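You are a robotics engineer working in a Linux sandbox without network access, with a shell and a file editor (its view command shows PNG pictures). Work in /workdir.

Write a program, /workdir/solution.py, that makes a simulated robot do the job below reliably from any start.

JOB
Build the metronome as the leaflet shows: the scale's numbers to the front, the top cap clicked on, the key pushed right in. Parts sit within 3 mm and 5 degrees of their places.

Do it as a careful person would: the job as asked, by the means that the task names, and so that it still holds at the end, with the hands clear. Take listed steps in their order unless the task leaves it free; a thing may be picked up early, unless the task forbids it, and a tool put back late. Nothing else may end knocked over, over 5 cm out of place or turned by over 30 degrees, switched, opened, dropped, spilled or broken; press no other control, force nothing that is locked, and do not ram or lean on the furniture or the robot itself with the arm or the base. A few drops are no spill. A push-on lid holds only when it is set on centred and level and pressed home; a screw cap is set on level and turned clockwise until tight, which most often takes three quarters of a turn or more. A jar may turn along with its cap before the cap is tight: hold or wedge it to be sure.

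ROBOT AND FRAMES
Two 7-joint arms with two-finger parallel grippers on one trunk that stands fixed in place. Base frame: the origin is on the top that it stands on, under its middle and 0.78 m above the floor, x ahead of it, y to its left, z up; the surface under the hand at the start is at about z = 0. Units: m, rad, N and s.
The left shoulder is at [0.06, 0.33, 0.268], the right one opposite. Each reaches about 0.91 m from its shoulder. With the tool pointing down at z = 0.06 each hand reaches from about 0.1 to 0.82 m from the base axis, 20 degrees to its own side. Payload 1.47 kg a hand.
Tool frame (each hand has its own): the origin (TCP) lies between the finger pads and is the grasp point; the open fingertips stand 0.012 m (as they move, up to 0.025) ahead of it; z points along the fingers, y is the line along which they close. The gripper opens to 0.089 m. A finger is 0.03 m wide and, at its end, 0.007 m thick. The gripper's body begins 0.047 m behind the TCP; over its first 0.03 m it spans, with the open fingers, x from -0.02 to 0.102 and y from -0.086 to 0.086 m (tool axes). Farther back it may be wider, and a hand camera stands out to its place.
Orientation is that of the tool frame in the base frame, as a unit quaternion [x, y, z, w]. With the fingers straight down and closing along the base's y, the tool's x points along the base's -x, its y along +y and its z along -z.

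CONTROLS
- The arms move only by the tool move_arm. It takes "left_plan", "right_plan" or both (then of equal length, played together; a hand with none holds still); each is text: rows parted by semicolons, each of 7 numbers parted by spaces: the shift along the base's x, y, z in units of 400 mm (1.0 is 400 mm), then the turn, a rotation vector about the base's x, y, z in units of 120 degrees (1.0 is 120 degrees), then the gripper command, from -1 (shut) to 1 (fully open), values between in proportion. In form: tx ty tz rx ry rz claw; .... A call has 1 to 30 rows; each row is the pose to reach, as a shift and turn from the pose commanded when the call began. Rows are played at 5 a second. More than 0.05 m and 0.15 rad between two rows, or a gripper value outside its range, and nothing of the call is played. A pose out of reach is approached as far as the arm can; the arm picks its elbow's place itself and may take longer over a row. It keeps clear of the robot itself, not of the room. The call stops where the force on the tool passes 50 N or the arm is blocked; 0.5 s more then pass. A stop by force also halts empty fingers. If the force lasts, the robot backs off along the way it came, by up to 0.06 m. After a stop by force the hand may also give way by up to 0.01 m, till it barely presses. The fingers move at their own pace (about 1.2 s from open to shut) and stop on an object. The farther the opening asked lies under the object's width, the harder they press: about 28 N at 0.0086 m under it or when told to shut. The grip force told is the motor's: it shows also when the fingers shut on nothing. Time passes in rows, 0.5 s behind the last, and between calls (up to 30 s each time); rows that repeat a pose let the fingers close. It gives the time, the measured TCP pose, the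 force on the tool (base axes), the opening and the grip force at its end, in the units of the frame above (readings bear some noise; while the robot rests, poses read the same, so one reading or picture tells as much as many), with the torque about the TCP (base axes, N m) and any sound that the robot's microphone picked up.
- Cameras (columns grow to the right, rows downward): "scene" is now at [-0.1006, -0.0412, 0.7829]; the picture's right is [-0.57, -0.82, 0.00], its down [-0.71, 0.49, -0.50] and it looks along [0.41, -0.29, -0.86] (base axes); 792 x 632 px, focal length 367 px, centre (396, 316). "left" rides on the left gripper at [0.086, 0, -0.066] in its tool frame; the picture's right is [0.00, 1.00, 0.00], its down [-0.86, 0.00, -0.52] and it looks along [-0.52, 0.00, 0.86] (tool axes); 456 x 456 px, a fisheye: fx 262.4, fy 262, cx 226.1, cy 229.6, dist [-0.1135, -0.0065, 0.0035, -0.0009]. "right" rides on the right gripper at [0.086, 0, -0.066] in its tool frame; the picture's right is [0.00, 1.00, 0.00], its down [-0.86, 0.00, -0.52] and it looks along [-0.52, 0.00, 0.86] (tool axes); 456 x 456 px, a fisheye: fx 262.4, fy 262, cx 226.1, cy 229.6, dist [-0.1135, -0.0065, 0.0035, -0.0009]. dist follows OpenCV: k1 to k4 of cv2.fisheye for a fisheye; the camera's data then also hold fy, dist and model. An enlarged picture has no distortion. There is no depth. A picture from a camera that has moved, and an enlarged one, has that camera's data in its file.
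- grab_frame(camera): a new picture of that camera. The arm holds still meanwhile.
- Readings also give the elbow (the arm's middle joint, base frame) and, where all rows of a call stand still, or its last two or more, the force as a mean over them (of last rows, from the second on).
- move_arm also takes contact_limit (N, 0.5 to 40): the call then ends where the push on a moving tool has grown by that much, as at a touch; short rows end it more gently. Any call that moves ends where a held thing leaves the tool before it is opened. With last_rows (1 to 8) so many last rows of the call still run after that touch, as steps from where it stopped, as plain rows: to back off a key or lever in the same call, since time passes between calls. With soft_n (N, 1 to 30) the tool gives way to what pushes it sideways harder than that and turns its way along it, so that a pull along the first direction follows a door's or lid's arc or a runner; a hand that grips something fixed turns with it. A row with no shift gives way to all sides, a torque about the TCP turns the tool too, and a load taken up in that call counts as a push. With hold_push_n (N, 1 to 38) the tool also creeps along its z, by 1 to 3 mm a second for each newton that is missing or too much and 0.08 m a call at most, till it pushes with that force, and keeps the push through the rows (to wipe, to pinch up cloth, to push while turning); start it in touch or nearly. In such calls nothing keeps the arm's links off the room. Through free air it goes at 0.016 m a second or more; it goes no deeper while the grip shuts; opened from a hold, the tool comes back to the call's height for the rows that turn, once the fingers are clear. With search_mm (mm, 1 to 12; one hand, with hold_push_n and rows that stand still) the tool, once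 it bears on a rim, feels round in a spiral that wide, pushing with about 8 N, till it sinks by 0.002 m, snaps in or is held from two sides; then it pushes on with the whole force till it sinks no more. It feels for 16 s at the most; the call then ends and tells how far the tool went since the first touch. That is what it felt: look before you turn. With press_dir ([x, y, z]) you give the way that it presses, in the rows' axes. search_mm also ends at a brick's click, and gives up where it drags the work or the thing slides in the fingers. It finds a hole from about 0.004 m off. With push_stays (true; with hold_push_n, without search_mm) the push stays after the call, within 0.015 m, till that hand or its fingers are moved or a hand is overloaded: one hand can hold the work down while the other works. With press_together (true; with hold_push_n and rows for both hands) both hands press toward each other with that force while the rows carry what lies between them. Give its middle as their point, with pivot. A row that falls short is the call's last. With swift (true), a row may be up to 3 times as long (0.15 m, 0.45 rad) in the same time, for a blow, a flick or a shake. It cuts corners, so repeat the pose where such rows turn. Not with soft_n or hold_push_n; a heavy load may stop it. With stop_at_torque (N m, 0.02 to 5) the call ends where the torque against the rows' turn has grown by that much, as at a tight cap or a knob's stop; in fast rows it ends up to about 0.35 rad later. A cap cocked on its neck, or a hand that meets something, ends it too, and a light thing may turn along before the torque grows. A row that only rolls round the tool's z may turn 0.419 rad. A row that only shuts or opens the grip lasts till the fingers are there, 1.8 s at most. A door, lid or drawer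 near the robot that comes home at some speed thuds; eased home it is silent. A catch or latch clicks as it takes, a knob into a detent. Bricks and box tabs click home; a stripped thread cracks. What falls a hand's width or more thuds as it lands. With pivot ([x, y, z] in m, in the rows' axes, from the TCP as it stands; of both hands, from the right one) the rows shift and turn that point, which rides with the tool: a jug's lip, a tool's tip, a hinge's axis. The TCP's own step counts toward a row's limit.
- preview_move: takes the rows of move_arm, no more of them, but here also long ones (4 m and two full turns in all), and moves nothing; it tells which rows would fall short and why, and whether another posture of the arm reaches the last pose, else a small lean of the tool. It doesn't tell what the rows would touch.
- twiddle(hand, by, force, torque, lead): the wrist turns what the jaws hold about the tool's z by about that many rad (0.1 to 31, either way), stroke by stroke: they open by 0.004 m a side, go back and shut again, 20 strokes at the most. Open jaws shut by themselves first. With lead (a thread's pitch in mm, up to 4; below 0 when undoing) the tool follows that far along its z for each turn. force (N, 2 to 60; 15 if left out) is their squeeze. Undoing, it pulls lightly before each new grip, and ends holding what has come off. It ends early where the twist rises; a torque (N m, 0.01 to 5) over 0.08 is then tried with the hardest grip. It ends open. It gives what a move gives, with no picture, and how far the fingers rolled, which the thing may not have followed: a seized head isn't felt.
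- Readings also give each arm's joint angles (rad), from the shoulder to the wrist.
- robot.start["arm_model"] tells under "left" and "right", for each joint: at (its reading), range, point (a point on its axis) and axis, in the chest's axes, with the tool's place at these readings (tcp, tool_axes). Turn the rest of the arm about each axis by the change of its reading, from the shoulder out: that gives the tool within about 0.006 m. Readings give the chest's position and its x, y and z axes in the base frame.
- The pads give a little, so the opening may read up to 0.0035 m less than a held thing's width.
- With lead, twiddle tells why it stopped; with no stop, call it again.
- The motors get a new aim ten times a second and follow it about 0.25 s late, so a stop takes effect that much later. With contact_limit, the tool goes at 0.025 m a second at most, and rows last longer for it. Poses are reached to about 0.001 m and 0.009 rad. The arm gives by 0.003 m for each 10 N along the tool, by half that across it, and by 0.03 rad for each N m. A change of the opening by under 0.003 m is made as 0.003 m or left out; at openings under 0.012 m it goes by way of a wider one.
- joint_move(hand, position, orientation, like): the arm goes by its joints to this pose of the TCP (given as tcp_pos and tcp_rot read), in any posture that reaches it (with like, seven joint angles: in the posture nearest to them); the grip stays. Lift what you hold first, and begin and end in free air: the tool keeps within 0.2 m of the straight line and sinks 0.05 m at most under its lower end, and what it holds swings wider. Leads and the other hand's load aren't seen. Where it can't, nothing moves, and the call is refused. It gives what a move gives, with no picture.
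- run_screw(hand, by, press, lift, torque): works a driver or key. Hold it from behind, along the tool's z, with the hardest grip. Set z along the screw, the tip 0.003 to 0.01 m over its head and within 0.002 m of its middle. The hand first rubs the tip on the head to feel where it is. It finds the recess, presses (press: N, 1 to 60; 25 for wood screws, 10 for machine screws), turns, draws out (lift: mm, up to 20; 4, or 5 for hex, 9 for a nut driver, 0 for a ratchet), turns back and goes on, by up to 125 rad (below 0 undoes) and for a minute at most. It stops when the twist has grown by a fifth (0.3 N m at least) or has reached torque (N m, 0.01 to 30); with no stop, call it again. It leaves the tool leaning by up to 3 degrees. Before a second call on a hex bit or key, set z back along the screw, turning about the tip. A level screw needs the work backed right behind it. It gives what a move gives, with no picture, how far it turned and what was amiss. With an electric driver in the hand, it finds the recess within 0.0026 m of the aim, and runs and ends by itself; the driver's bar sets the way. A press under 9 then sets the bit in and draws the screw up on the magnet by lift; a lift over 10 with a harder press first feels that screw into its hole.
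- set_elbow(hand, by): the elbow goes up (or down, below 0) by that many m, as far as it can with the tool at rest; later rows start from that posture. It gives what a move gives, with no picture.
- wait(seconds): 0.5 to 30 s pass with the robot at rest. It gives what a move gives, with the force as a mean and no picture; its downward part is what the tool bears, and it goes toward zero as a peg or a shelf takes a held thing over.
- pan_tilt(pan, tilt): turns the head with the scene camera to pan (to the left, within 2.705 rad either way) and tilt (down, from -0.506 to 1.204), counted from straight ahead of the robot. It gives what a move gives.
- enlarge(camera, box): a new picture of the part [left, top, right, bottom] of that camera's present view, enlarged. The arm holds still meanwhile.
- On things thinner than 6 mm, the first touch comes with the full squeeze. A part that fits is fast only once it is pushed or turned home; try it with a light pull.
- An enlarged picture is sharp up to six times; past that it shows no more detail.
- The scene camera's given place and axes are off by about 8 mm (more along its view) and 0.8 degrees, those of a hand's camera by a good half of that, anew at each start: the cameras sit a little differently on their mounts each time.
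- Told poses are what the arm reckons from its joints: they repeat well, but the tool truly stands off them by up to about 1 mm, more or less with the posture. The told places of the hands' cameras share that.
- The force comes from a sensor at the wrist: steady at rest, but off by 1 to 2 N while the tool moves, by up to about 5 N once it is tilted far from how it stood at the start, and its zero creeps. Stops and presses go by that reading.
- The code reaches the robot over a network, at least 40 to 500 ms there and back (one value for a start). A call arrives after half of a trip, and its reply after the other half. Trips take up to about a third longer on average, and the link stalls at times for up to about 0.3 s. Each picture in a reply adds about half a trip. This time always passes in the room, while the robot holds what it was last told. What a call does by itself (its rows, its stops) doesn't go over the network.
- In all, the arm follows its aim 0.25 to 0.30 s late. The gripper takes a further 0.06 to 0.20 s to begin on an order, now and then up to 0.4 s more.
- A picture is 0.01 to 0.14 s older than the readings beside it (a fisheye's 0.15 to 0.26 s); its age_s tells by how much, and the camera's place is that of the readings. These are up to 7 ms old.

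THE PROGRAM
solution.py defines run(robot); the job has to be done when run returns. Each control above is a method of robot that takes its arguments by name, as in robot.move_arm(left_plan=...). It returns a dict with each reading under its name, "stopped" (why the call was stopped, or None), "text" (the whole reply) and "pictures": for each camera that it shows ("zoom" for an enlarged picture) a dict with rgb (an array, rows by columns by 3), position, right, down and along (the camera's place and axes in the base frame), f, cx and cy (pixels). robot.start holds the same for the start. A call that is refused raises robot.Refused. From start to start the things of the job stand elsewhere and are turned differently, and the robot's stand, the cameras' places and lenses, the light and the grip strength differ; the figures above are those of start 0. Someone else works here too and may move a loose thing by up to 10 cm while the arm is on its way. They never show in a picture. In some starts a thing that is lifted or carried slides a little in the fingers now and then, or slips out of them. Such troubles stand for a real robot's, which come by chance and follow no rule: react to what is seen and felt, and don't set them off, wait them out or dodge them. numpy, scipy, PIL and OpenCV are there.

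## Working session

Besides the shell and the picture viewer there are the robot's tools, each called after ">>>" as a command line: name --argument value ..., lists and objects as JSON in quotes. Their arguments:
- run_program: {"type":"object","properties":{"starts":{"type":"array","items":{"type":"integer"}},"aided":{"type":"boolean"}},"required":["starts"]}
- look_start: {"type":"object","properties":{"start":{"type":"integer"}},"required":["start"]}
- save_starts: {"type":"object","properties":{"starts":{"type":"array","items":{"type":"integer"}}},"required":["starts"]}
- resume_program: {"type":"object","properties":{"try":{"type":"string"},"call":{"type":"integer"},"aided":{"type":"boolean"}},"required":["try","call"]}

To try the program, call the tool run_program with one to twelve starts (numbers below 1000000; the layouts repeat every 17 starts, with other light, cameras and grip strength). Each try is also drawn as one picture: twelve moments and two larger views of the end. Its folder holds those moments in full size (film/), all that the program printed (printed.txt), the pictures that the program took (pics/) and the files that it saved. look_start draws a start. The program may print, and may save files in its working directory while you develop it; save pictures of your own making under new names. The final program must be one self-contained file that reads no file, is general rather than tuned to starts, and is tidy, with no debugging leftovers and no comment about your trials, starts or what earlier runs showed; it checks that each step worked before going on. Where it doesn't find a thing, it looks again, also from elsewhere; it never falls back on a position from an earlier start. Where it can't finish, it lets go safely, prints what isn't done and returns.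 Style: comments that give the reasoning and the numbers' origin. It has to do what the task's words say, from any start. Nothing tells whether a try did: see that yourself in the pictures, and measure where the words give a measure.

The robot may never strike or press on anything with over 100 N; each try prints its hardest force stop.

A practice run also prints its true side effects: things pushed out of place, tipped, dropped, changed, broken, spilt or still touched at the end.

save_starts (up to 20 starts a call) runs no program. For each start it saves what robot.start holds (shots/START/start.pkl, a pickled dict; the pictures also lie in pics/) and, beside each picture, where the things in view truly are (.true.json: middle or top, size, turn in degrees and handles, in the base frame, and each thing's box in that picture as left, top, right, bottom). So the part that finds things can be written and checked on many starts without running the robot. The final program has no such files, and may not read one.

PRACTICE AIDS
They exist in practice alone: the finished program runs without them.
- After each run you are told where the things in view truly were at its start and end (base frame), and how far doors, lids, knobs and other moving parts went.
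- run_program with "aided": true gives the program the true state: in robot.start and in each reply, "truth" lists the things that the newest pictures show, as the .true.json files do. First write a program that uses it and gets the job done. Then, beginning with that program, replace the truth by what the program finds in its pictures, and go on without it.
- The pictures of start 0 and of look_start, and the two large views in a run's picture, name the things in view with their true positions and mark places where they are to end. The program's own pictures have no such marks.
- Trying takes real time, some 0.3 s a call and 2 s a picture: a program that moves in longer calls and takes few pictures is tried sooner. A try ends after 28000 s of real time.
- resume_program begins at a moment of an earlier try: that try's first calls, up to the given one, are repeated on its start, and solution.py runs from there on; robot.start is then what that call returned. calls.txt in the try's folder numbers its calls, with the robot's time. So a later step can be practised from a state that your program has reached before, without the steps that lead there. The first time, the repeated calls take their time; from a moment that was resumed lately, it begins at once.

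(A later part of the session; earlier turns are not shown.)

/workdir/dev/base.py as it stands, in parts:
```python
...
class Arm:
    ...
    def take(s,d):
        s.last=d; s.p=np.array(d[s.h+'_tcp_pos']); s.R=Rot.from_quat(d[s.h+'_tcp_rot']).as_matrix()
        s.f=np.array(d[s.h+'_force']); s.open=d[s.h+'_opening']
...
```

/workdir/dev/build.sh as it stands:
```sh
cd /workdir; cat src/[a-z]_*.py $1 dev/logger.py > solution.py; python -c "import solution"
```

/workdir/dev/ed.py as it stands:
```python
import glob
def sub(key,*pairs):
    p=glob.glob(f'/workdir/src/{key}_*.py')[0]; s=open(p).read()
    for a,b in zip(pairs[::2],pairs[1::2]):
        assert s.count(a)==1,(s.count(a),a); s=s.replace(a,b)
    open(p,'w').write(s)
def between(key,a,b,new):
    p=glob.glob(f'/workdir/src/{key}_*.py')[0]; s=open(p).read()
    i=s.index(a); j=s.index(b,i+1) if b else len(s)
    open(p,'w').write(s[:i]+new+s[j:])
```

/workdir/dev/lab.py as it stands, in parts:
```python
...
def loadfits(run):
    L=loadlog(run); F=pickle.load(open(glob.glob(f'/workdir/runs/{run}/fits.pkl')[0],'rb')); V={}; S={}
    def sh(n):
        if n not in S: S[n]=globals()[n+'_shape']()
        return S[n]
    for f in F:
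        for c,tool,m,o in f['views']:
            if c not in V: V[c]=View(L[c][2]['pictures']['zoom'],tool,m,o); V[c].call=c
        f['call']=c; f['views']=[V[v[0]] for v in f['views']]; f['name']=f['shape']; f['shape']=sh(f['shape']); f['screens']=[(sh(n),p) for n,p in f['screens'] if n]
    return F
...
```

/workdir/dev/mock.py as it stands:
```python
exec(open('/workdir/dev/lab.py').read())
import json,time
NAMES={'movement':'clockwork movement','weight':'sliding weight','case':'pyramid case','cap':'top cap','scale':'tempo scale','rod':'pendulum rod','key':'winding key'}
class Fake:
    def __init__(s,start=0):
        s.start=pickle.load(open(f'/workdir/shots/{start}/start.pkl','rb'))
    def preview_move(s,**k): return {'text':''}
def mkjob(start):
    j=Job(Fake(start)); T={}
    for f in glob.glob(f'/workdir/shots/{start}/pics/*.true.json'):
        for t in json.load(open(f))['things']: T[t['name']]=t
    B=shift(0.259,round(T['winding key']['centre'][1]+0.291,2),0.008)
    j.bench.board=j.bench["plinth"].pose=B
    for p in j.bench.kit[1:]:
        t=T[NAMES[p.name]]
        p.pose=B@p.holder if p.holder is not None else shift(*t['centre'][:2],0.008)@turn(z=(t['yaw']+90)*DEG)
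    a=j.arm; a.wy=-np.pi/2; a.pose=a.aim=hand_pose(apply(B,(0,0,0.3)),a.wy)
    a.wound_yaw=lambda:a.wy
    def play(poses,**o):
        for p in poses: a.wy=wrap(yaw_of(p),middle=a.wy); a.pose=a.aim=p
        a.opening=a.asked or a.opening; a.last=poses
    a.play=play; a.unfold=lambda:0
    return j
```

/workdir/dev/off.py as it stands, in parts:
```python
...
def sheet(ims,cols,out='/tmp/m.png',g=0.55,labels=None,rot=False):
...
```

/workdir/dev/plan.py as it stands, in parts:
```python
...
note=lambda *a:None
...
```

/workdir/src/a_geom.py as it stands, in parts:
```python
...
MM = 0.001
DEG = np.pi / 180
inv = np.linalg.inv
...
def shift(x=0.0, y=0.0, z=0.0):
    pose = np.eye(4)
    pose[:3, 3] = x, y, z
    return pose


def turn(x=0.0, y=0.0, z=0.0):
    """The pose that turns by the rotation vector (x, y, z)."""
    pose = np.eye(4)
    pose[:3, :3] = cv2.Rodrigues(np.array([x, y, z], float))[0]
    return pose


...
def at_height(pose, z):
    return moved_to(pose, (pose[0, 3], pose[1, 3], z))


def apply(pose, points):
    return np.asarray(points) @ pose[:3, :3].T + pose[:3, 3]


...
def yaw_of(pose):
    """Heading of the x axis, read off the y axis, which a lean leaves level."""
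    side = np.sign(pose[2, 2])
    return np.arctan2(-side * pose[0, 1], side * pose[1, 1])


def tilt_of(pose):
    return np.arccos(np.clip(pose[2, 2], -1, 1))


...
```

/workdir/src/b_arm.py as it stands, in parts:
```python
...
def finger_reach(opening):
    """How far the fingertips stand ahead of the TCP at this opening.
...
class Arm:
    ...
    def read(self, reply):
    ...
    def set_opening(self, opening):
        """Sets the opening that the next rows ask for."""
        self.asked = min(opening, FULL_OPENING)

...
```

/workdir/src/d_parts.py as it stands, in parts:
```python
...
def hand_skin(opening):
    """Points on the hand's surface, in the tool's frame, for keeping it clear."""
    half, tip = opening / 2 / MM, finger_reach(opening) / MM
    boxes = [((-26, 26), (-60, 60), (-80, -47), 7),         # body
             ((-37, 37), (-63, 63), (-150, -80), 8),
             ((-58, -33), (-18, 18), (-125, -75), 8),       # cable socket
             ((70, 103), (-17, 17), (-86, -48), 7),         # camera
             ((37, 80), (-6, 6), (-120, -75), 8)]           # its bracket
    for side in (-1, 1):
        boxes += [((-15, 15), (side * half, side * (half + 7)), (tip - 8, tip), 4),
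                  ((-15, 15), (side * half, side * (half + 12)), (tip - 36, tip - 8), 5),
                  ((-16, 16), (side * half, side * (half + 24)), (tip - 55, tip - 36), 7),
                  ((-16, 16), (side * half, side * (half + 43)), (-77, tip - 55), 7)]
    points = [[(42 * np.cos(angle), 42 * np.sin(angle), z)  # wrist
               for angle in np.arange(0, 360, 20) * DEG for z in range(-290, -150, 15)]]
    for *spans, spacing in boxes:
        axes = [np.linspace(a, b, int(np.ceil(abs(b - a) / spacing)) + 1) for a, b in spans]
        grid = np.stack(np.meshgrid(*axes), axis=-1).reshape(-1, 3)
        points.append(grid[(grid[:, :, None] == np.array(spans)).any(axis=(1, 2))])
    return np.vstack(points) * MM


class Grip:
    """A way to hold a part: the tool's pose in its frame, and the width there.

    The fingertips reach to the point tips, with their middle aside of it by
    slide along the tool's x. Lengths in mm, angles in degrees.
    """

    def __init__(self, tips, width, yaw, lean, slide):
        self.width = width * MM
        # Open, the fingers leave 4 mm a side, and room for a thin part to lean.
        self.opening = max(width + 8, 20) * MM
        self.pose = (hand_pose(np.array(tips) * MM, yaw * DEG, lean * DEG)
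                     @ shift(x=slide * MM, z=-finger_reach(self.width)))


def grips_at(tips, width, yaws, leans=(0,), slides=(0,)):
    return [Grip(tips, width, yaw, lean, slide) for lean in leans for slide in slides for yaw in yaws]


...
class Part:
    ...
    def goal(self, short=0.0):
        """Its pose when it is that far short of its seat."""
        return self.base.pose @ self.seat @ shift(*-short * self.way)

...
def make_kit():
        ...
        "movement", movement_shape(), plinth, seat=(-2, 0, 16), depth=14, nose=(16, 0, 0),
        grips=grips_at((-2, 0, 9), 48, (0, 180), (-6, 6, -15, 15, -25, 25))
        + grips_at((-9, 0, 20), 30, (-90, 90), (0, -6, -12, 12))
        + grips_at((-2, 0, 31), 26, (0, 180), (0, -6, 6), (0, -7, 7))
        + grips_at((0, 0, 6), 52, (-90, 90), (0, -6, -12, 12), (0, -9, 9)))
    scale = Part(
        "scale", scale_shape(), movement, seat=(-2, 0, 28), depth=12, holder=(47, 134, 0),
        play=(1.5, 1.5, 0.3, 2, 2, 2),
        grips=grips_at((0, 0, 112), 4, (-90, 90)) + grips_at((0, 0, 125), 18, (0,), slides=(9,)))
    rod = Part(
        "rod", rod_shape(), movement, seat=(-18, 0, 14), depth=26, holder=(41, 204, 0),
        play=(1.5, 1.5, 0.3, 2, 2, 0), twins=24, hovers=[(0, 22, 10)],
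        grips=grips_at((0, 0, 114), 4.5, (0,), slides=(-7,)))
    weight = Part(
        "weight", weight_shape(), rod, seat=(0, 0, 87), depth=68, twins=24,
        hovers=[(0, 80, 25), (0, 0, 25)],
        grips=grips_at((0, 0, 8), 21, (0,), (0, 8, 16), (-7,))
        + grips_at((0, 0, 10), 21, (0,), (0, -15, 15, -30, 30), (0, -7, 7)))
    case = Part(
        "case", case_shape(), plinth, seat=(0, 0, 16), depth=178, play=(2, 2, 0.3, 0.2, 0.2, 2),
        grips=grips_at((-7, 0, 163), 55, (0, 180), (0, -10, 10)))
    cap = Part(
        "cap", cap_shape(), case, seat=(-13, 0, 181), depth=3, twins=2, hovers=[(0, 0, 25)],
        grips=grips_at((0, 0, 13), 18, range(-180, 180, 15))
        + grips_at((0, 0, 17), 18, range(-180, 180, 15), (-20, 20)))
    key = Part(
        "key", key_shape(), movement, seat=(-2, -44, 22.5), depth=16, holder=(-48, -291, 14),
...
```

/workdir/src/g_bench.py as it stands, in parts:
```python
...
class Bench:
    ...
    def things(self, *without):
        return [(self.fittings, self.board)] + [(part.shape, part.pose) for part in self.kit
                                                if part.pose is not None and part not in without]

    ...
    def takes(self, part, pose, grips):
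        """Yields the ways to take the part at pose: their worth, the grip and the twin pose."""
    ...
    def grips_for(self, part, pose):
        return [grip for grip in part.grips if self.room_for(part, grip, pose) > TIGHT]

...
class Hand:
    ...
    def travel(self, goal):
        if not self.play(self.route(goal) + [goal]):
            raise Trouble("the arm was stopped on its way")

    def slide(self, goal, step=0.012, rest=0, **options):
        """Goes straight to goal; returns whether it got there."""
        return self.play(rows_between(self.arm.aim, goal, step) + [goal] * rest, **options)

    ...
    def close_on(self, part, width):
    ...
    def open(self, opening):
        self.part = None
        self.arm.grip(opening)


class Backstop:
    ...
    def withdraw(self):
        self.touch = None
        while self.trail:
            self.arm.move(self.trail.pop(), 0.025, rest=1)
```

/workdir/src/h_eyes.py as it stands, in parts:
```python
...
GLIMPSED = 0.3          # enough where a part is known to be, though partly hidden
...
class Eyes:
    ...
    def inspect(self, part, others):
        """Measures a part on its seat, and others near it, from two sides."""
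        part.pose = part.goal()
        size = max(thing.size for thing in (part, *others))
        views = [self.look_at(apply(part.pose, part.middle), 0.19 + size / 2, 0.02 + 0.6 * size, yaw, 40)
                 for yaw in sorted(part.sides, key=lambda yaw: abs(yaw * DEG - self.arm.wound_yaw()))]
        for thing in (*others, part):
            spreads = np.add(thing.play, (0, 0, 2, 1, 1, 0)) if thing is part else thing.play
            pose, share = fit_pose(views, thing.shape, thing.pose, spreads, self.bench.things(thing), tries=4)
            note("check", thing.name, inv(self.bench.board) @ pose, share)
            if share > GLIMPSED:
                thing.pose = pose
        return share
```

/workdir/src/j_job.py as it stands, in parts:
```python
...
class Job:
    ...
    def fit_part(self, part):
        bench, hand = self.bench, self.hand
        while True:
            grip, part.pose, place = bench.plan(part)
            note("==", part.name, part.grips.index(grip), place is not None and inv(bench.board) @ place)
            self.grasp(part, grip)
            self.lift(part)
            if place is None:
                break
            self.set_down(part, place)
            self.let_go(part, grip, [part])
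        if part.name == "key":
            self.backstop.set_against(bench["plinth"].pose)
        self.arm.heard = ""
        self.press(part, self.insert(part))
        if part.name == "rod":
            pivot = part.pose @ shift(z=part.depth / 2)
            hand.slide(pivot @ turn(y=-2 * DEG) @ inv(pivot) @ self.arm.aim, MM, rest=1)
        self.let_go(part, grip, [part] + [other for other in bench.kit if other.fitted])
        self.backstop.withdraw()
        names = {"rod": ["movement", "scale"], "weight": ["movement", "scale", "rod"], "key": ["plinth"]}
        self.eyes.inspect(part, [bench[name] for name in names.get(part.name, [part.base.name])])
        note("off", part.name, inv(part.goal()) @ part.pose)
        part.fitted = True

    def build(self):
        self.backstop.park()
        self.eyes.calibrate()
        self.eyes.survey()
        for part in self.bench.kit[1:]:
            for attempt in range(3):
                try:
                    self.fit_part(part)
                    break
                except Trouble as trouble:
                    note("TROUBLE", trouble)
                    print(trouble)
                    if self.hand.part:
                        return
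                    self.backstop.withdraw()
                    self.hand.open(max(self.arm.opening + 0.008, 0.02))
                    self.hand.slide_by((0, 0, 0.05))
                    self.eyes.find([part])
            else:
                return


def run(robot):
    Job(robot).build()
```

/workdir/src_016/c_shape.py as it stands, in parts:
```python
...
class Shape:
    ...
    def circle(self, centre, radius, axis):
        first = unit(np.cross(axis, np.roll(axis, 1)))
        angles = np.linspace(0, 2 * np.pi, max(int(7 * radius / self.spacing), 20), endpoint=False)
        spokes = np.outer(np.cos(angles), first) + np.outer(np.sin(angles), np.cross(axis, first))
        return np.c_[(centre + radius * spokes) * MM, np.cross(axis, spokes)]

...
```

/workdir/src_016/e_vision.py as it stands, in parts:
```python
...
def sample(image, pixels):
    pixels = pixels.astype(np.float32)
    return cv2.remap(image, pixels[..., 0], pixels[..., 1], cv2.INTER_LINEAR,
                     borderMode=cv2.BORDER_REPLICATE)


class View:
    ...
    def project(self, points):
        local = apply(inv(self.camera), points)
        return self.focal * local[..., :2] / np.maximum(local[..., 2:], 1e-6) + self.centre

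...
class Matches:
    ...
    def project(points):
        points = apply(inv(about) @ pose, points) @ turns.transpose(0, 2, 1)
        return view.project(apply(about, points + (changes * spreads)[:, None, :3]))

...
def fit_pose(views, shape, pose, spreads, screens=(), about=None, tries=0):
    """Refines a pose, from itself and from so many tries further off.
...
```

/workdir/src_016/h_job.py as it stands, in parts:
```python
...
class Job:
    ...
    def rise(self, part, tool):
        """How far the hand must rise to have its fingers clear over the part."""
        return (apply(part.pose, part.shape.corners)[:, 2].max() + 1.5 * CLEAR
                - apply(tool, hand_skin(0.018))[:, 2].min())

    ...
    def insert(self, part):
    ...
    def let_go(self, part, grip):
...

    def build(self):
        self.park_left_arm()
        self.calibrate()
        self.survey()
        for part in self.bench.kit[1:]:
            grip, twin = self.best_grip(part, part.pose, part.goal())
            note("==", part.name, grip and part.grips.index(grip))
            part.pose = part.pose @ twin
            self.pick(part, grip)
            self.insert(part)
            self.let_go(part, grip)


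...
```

View /tmp/m.png

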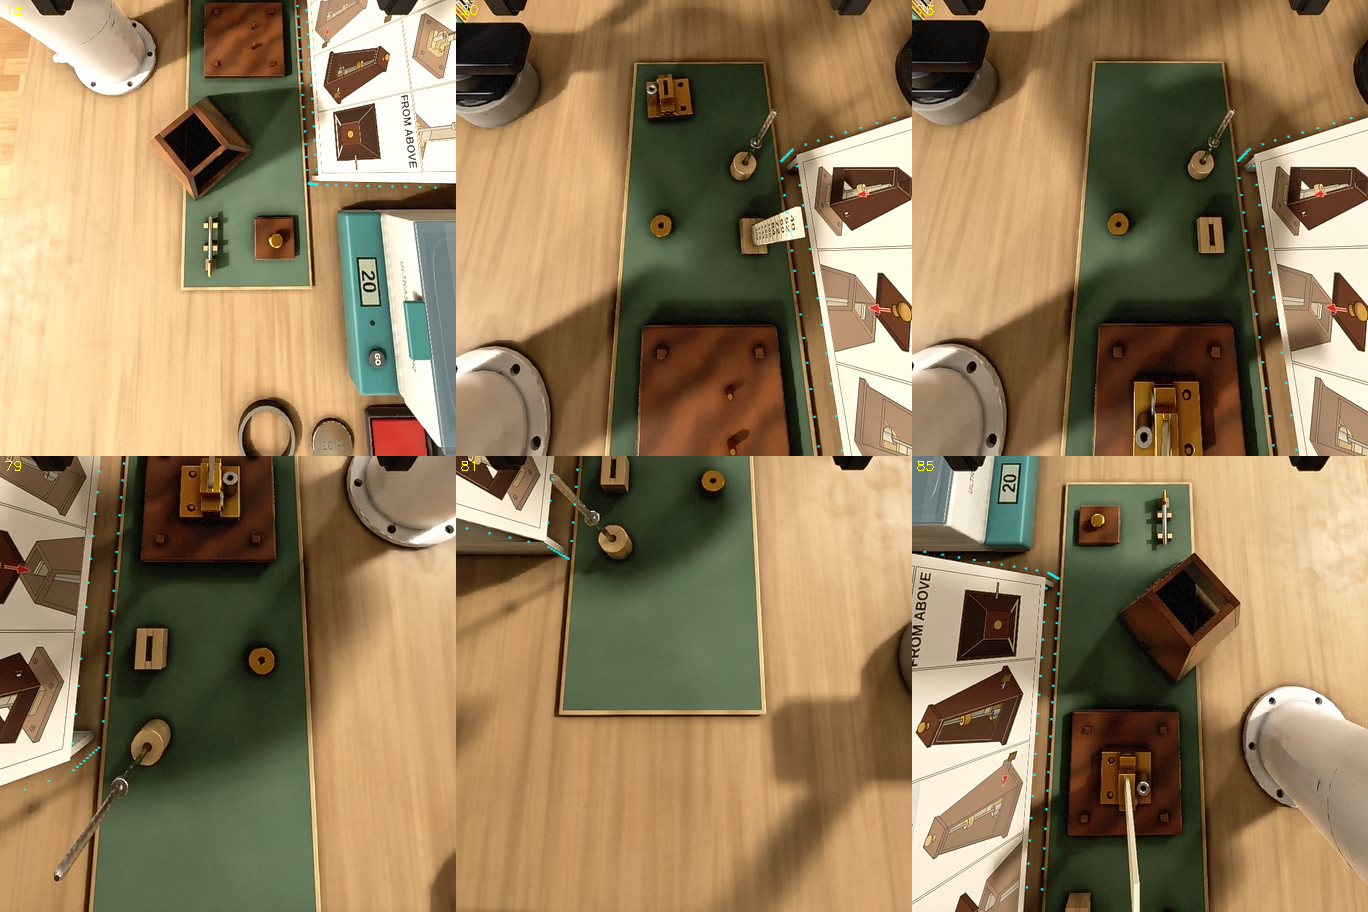

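```bash
cd /workdir && python - <<'E'
exec(open('/workdir/dev/lab.py').read())
F=loadfits('016_start1'); V={v.call:v for f in F for v in f['views']}; ims=[]
cs=[78,51,102]
for c in cs:
    v=V[c]; h=v.opening/2; tip=finger_reach(v.opening)
    ys=np.arange(-5,35,.125)*MM+h; zs=np.arange(-50,5,.125)*MM+tip
    P=np.stack(np.broadcast_arrays(0.015,ys[None],zs[:,None]),-1)
    im=sample(v.rgb,v.project(apply(v.tool,P)))
    im=(255*(im/255)**.5).astype(np.uint8)
    for y in range(0,320,40):
        for z in range(0,440,40): cv2.circle(im,(y,z),1,(0,255,255),-1)
    cv2.circle(im,(40,400),3,(255,0,0),-1)
    ims.append(im)
sheet(ims,3,g=1,labels=cs)
E
```

```text
Traceback (most recent call last):
  File "<stdin>", line 5, in <module>
AttributeError: 'View' object has no attribute 'opening'
```

View /tmp/m.png

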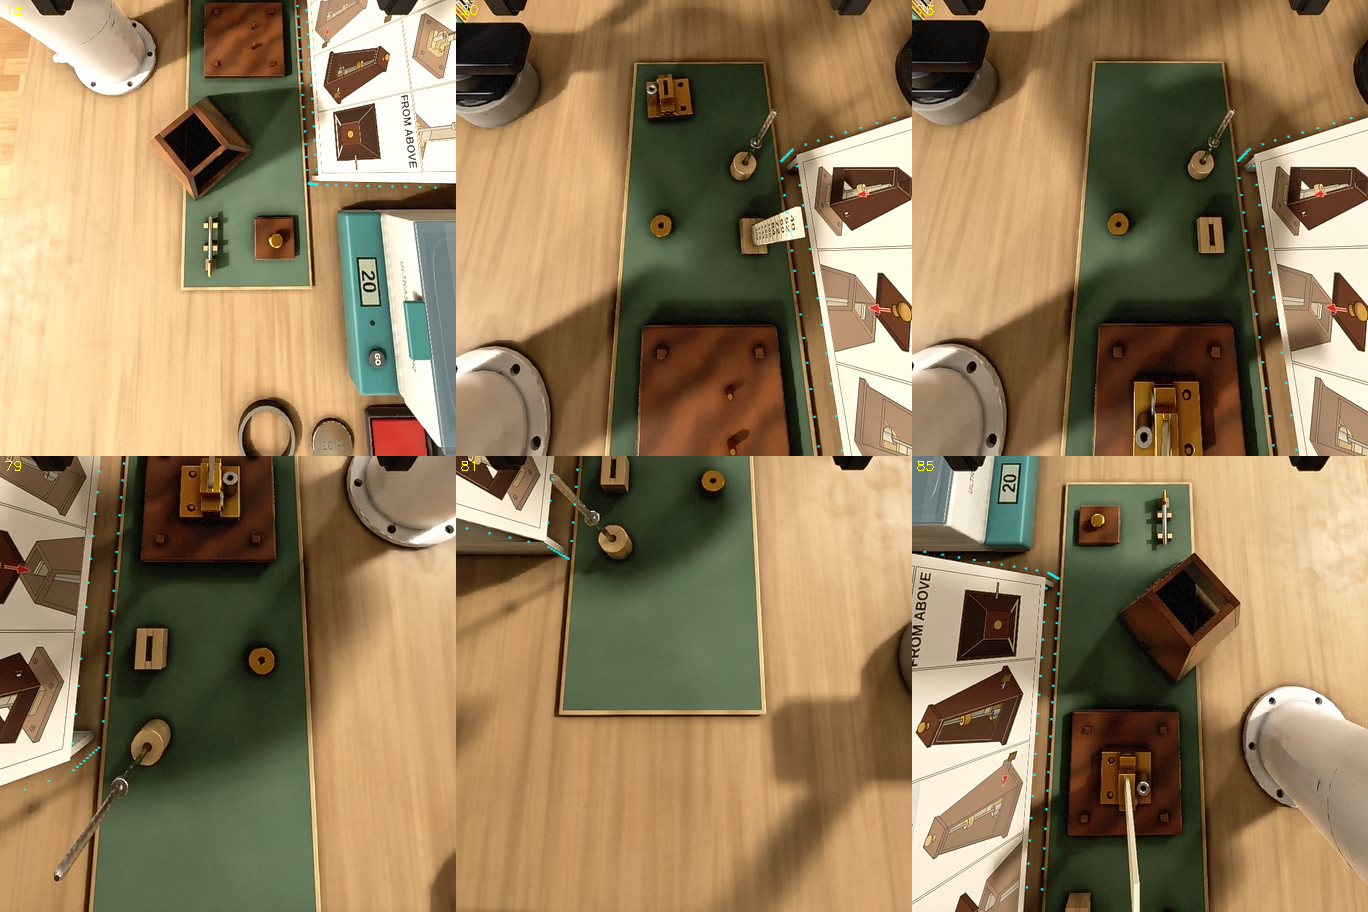

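```bash
cd /workdir && sed -i 's/V\[c\].call=c$/V[c].call=c; V[c].opening=o/' dev/lab.py && echo "import os
if os.path.exists('/tmp/m.png'): os.remove('/tmp/m.png')" >> dev/lab.py && python - <<'E'
exec(open('/workdir/dev/lab.py').read())
F=loadfits('016_start1'); V={v.call:v for f in F for v in f['views']}; ims=[]
cs=[78,51,102]
for c in cs:
    v=V[c]; h=v.opening/2; tip=finger_reach(v.opening)
    ys=np.arange(-5,35,.125)*MM+h; zs=np.arange(-50,5,.125)*MM+tip
    P=np.stack(np.broadcast_arrays(0.015,ys[None],zs[:,None]),-1)
    im=sample(v.rgb,v.project(apply(v.tool,P)))
    im=(255*(im/255)**.5).astype(np.uint8)
    for y in range(0,320,40):
        for z in range(0,440,40): cv2.circle(im,(y,z),1,(0,255,255),-1)
    cv2.circle(im,(40,400),3,(255,0,0),-1)
    ims.append(im)
sheet(ims,3,g=1,labels=cs)
E
```

```text
(no output)
```

View /tmp/m.png

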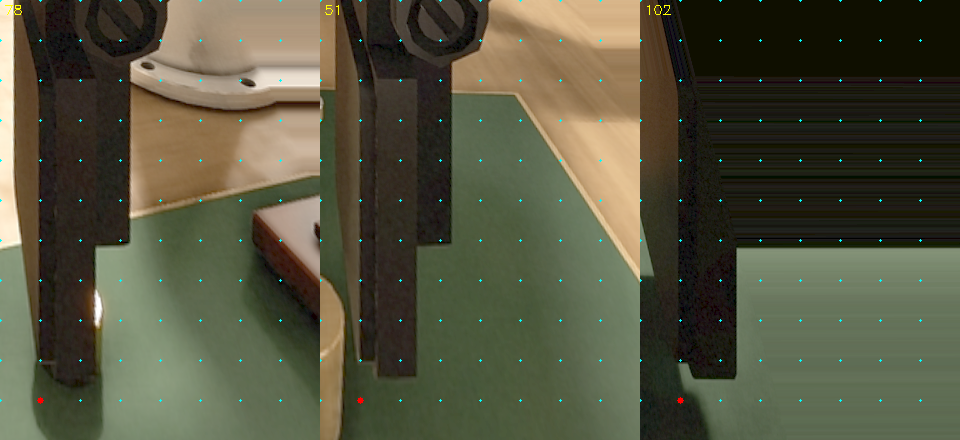

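```bash
cd /workdir && python - <<'E'
import sys; sys.path.insert(0,'dev')
from ed import *
sub('d','(tip - 8, tip), 4)','(tip - 11, tip), 4)','(tip - 36, tip - 8), 5)','(tip - 36, tip - 11), 5)',
'''slide along the tool's x. Lengths in mm, angles in degrees.''','''slide along the tool's x. They open by spare more than the width, and enough
    for a thin part to lean. Lengths in mm, angles in degrees.''',
'yaw, lean, slide):\n        self.width','yaw, lean, slide, spare):\n        self.width',
'''        # Open, the fingers leave 4 mm a side, and room for a thin part to lean.
        self.opening = max(width + 8, 20) * MM''','''        self.opening = max(width + spare, 22) * MM''',
'''slides=(0,)):
    return [Grip(tips, width, yaw, lean, slide) for lean''','''slides=(0,), spare=8):
    return [Grip(tips, width, yaw, lean, slide, spare)
            for lean''',
'(0, -15, 15, -30, 30), (0, -7, 7)))','(0, -15, 15, -30, 30), (0, -7, 7))\n        + grips_at((0, 0, 9.5), 21, (0,), spare=3))',
'grips_at((0, 0, 112), 4, (-90, 90))','grips_at((0, 0, 112), 4, (-90, 90), spare=28)')
between('h','        for thing in (*others, part):','        return share','''        for thing in (*others, part):
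            pose, share = fit_pose(views, thing.shape, thing.pose, thing.play, self.bench.things(thing), tries=4)
            note("check", thing.name, inv(self.bench.board) @ pose, share)
            if share > GLIMPSED:
                thing.pose = pose
        pose, share = fit_pose(views, part.shape, part.pose, np.add(part.play, (1, 1, 3, 2, 2, 0)), self.bench.things(part), tries=4)
        note("loose", part.name, inv(part.goal()) @ pose, share)
''')
sub('h','''        part.pose = part.goal()
        size =''','''        size =''')
between('j','''        if part.name == "rod":''','    def build','''        if part.name == "rod":
            pivot = part.pose @ shift(z=part.depth / 2)
            hand.slide(pivot @ turn(y=-2 * DEG) @ inv(pivot) @ self.arm.aim, MM, rest=1)
        if part.name in ("scale", "weight"):
            self.balance(part)
        self.let_go(part, grip, [part] + [other for other in bench.kit if other.fitted])
        self.backstop.withdraw()
        names = {"rod": ["movement", "scale"], "weight": ["movement", "scale", "rod"], "key": ["plinth"]}
        others = [bench[name] for name in names.get(part.name, [part.base.name])]
        part.pose = part.goal()
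        self.eyes.inspect(part, others)
        part.fitted = True
        for _ in range(4):
            leaning = [thing for thing in (part, *others) if thing.name in ("scale", "weight")
                       and tilt_of((thing.base if thing.name == "weight" else thing).pose) > 1.5 * DEG]
            if not leaning:
                break
            self.straighten(leaning[0])
            self.eyes.inspect(part, others)

    def upright(self, part):
        return (self.upright(part.base) if part.name == "weight" else part.base.pose) @ part.seat

    def balance(self, part):
        """Stands the held part upright and loosens the fingers, so that it settles between them."""
        hand = self.hand
        tool = self.upright(part) @ inv(hand.hold)
        hand.slide(at_height(tool, self.arm.pose[2, 3]), 0.7 * MM, rest=2)
        note("balance", inv(self.upright(part)) @ part.pose, self.arm.force)
        hand.open(hand.width + 3.5 * MM)
        hand.slide(self.arm.aim, rest=5)
        if part.name == "weight":
            part.base.pose = self.upright(part.base)
        part.pose = self.upright(part)

    def straighten(self, part):
        _, grip, pose = max(self.bench.takes(part, part.pose, self.bench.grips_for(part, self.upright(part))),
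                            key=lambda take: take[0] - 99 * abs(yaw_of(take[2])))
        note("straighten", part.name, part.grips.index(grip))
        fitted = [other for other in self.bench.kit if other.fitted]
        tool = pose @ grip.pose
        self.arm.set_opening(grip.opening)
        self.hand.travel(shift(z=self.rise(fitted, tool)) @ tool)
        self.hand.slide(tool, 0.005, rest=1, contact_limit=4)
        self.hand.close_on(part, grip.width)
        self.balance(part)
        self.let_go(part, grip, fitted)

''')
E
sh dev/build.sh; python dev/plan.py 7
```

```text
7 15s mov:3(10)ac42/12 | sca:0(10)ac72/10 | rod:0(10)ac66/10 | wei:18(2)ac210/26c210/6 | cas:1(10)ac204/35 | cap:0(10)ac232/55 | key:0(9)ac53/10
```

>>> run_program --starts '[1,3]' --aided true

```text
start 1: the program ran to its end; ended at 497 s after 260 calls; force stops 0; side effects: none; picture: runs/018_start1/film.png
truly, at the start (base frame, m): clockwork movement middle [0.219, -0.02, 0.028], turned -85.0 degrees; tempo scale middle [0.309, -0.175, 0.083], turned -90.0 degrees; pendulum rod middle [0.302, -0.103, 0.086], turned -90.0 degrees; sliding weight middle [0.214, -0.165, 0.016], turned 12.0 degrees; pyramid case middle [0.196, -0.472, 0.1], turned 40.0 degrees; winding key middle [0.211, -0.601, 0.022], turned -90.0 degrees; top cap middle [0.296, -0.595, 0.022], turned -90.0 degrees; mug middle [0.588, -0.119, 0.588], turned -95.0 degrees; silver bangle middle [0.28, -0.82, 0.006], turned 0.0 degrees; desk calculator middle [0.594, -0.287, 0.549], turned 3.0 degrees; bench lamp middle [0.501, 0.01, 0.228], turned -90.0 degrees; ultrasonic cleaner start button middle [0.407, -0.72, 0.048], slid to -0.0 (shut 0.0, open 0.003); running medal middle [0.36,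 -0.83, 0.003], turned 0.0 degrees; denim patch middle [0.263, -0.996, 0.001], its own corners [[0.198, -1.065, 0.001], [0.326, -1.058, 0.005], [0.325, -0.931, 0.001], [0.197, -0.937, 0.001]], 100% lying open; leaflet middle [0.45, -0.31, 0.154], turned -90.0 degrees
truly, at the end (base frame, m): clockwork movement middle [0.259, -0.305, 0.044], turned -91.0 degrees; tempo scale middle [0.257, -0.305, 0.127], turned -91.0 degrees; pendulum rod middle [0.243, -0.304, 0.115], turned -106.0 degrees; sliding weight middle [0.244, -0.304, 0.135], turned -24.0 degrees; pyramid case middle [0.26, -0.306, 0.116], turned -89.0 degrees; winding key middle [0.256, -0.349, 0.047], turned -91.0 degrees; top cap middle [0.247, -0.306, 0.219], turned -89.0 degrees; metronome plinth middle [0.261, -0.306, 0.023], turned -89.0 degrees; project board middle [0.259, -0.31, 0.019], turned -90.0 degrees; leaflet middle [0.45, -0.31, 0.154], turned -90.0 degrees; third right small parts cabinet drawer middle [0.296, 0.814, 0.442], slid to 0.0 (shut 0.0, open 0.125); second right small parts cabinet drawer middle [0.296, 0.814, 0.515], slid to 0.0 (shut 0.0, open 0.125); third third small parts cabinet drawer middle [0.199, 0.814, 0.442], slid to 0.0 (shut 0.0, open 0.125); bottom right small parts cabinet drawer middle [0.296, 0.814, 0.369], slid to 0.0 (shut 0.0, open 0.125); second third small parts cabinet drawer middle [0.199, 0.814, 0.515], slid to 0.0 (shut 0.0, open 0.125); bottom third small parts cabinet drawer middle [0.199, 0.814, 0.369], slid to 0.0 (shut 0.0, open 0.125)
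truly, parts that move: ultrasonic cleaner start button slides from 0 (shut) to 3 (open) mm: -0 at the start, -0 to -0 on the way, -0 at the end; ultrasonic cleaner lid turns from 0 (shut) to 100 (open) degrees: -0 at the start, -0 to -0 on the way, -0 at the end; bench lamp switch slides from 0 (shut) to 2 (open) mm: -0 at the start, -0 to -0 on the way, -0 at the end; third right small parts cabinet drawer slides from 0 (shut) to 125 (open) mm: 0 at the start, 0 to 0 on the way, 0 at the end; second right small parts cabinet drawer slides from 0 (shut) to 125 (open) mm: 0 at the start, 0 to 0 on the way, 0 at the end; third third small parts cabinet drawer slides from 0 (shut) to 125 (open) mm: 0 at the start, 0 to 0 on the way, 0 at the end; bottom right small parts cabinet drawer slides from 0 (shut) to 125 (open) mm: 0 at the start, 0 to 0 on the way, 0 at the end; second third small parts cabinet drawer slides from 0 (shut) to 125 (open) mm: 0 at the start, 0 to 0 on the way, 0 at the end

start 3: the program ran to its end; ended at 461 s after 233 calls; force stops 0; side effects: none; picture: runs/018_start3/film.png
truly, at the start (base frame, m): clockwork movement middle [0.269, -0.115, 0.028], turned -158.0 degrees; tempo scale middle [0.309, -0.275, 0.083], turned -90.0 degrees; pendulum rod middle [0.302, -0.203, 0.086], turned -90.0 degrees; sliding weight middle [0.211, -0.181, 0.016], turned -33.0 degrees; pyramid case middle [0.252, -0.557, 0.1], turned -114.0 degrees; winding key middle [0.211, -0.701, 0.022], turned -90.0 degrees; top cap middle [0.297, -0.695, 0.022], turned -90.0 degrees; cell phone middle [0.588, -0.05, 0.545], turned -90.0 degrees; battery tester middle [0.591, -0.026, 0.563], turned -8.0 degrees; mug middle [0.588, -0.219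, 0.588], turned -95.0 degrees; bench lamp middle [0.501, -0.09, 0.228], turned -90.0 degrees; desk calculator seven button middle [0.545, -0.354, 0.561], slid to -0.0 (shut 0.0, open 0.003); desk calculator eight button middle [0.571, -0.352, 0.561], slid to -0.0 (shut 0.0, open 0.003); desk calculator four button middle [0.546, -0.38, 0.561], slid to -0.0 (shut 0.0, open 0.003); desk calculator nine button middle [0.597, -0.351, 0.561], slid to -0.0 (shut 0.0, open 0.003)
truly, at the end (base frame, m): clockwork movement middle [0.258, -0.404, 0.044], turned -91.0 degrees; tempo scale middle [0.256, -0.404, 0.127], turned -91.0 degrees; pendulum rod middle [0.242, -0.404, 0.115], turned -97.0 degrees; sliding weight middle [0.243, -0.405, 0.135], turned 84.0 degrees; pyramid case middle [0.26, -0.405, 0.116], turned -89.0 degrees; winding key middle [0.256, -0.448, 0.046], turned -90.0 degrees; top cap middle [0.248, -0.405, 0.219], turned -89.0 degrees; metronome plinth middle [0.26, -0.405, 0.023], turned -90.0 degrees; project board middle [0.259, -0.41, 0.019], turned -90.0 degrees; leaflet middle [0.45, -0.41, 0.154], turned -90.0 degrees; battery charger middle [0.452, -0.52, 0.016], turned -90.0 degrees; ultrasonic cleaner lid middle [0.497, -0.76, 0.124], turned to -0.0 degrees (shut 0.0, open 100.0); ultrasonic cleaner start button middle [0.407, -0.82, 0.048], slid to -0.0 (shut 0.0, open 0.003); ultrasonic cleaner middle [0.478, -0.76, 0.06], turned -90.0 degrees; pencil cup middle [0.6, -0.62, 0.048], turned 0.0 degrees
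truly, parts that move: desk calculator seven button slides from 0 (shut) to 3 (open) mm: -0 at the start, -0 to -0 on the way, -0 at the end; desk calculator eight button slides from 0 (shut) to 3 (open) mm: -0 at the start, -0 to -0 on the way, -0 at the end; desk calculator four button slides from 0 (shut) to 3 (open) mm: -0 at the start, -0 to -0 on the way, -0 at the end; desk calculator nine button slides from 0 (shut) to 3 (open) mm: -0 at the start, -0 to -0 on the way, -0 at the end; ultrasonic cleaner lid turns from 0 (shut) to 100 (open) degrees: -0 at the start, -0 to -0 on the way, -0 at the end; ultrasonic cleaner start button slides from 0 (shut) to 3 (open) mm: -0 at the start, -0 to -0 on the way, -0 at the end; desk calculator one button slides from 0 (shut) to 3 (open) mm: -0 at the start, -0 to -0 on the way, -0 at the end; desk calculator clear button slides from 0 (shut) to 3 (open) mm: -0 at the start, -0 to -0 on the way, -0 at the end
```

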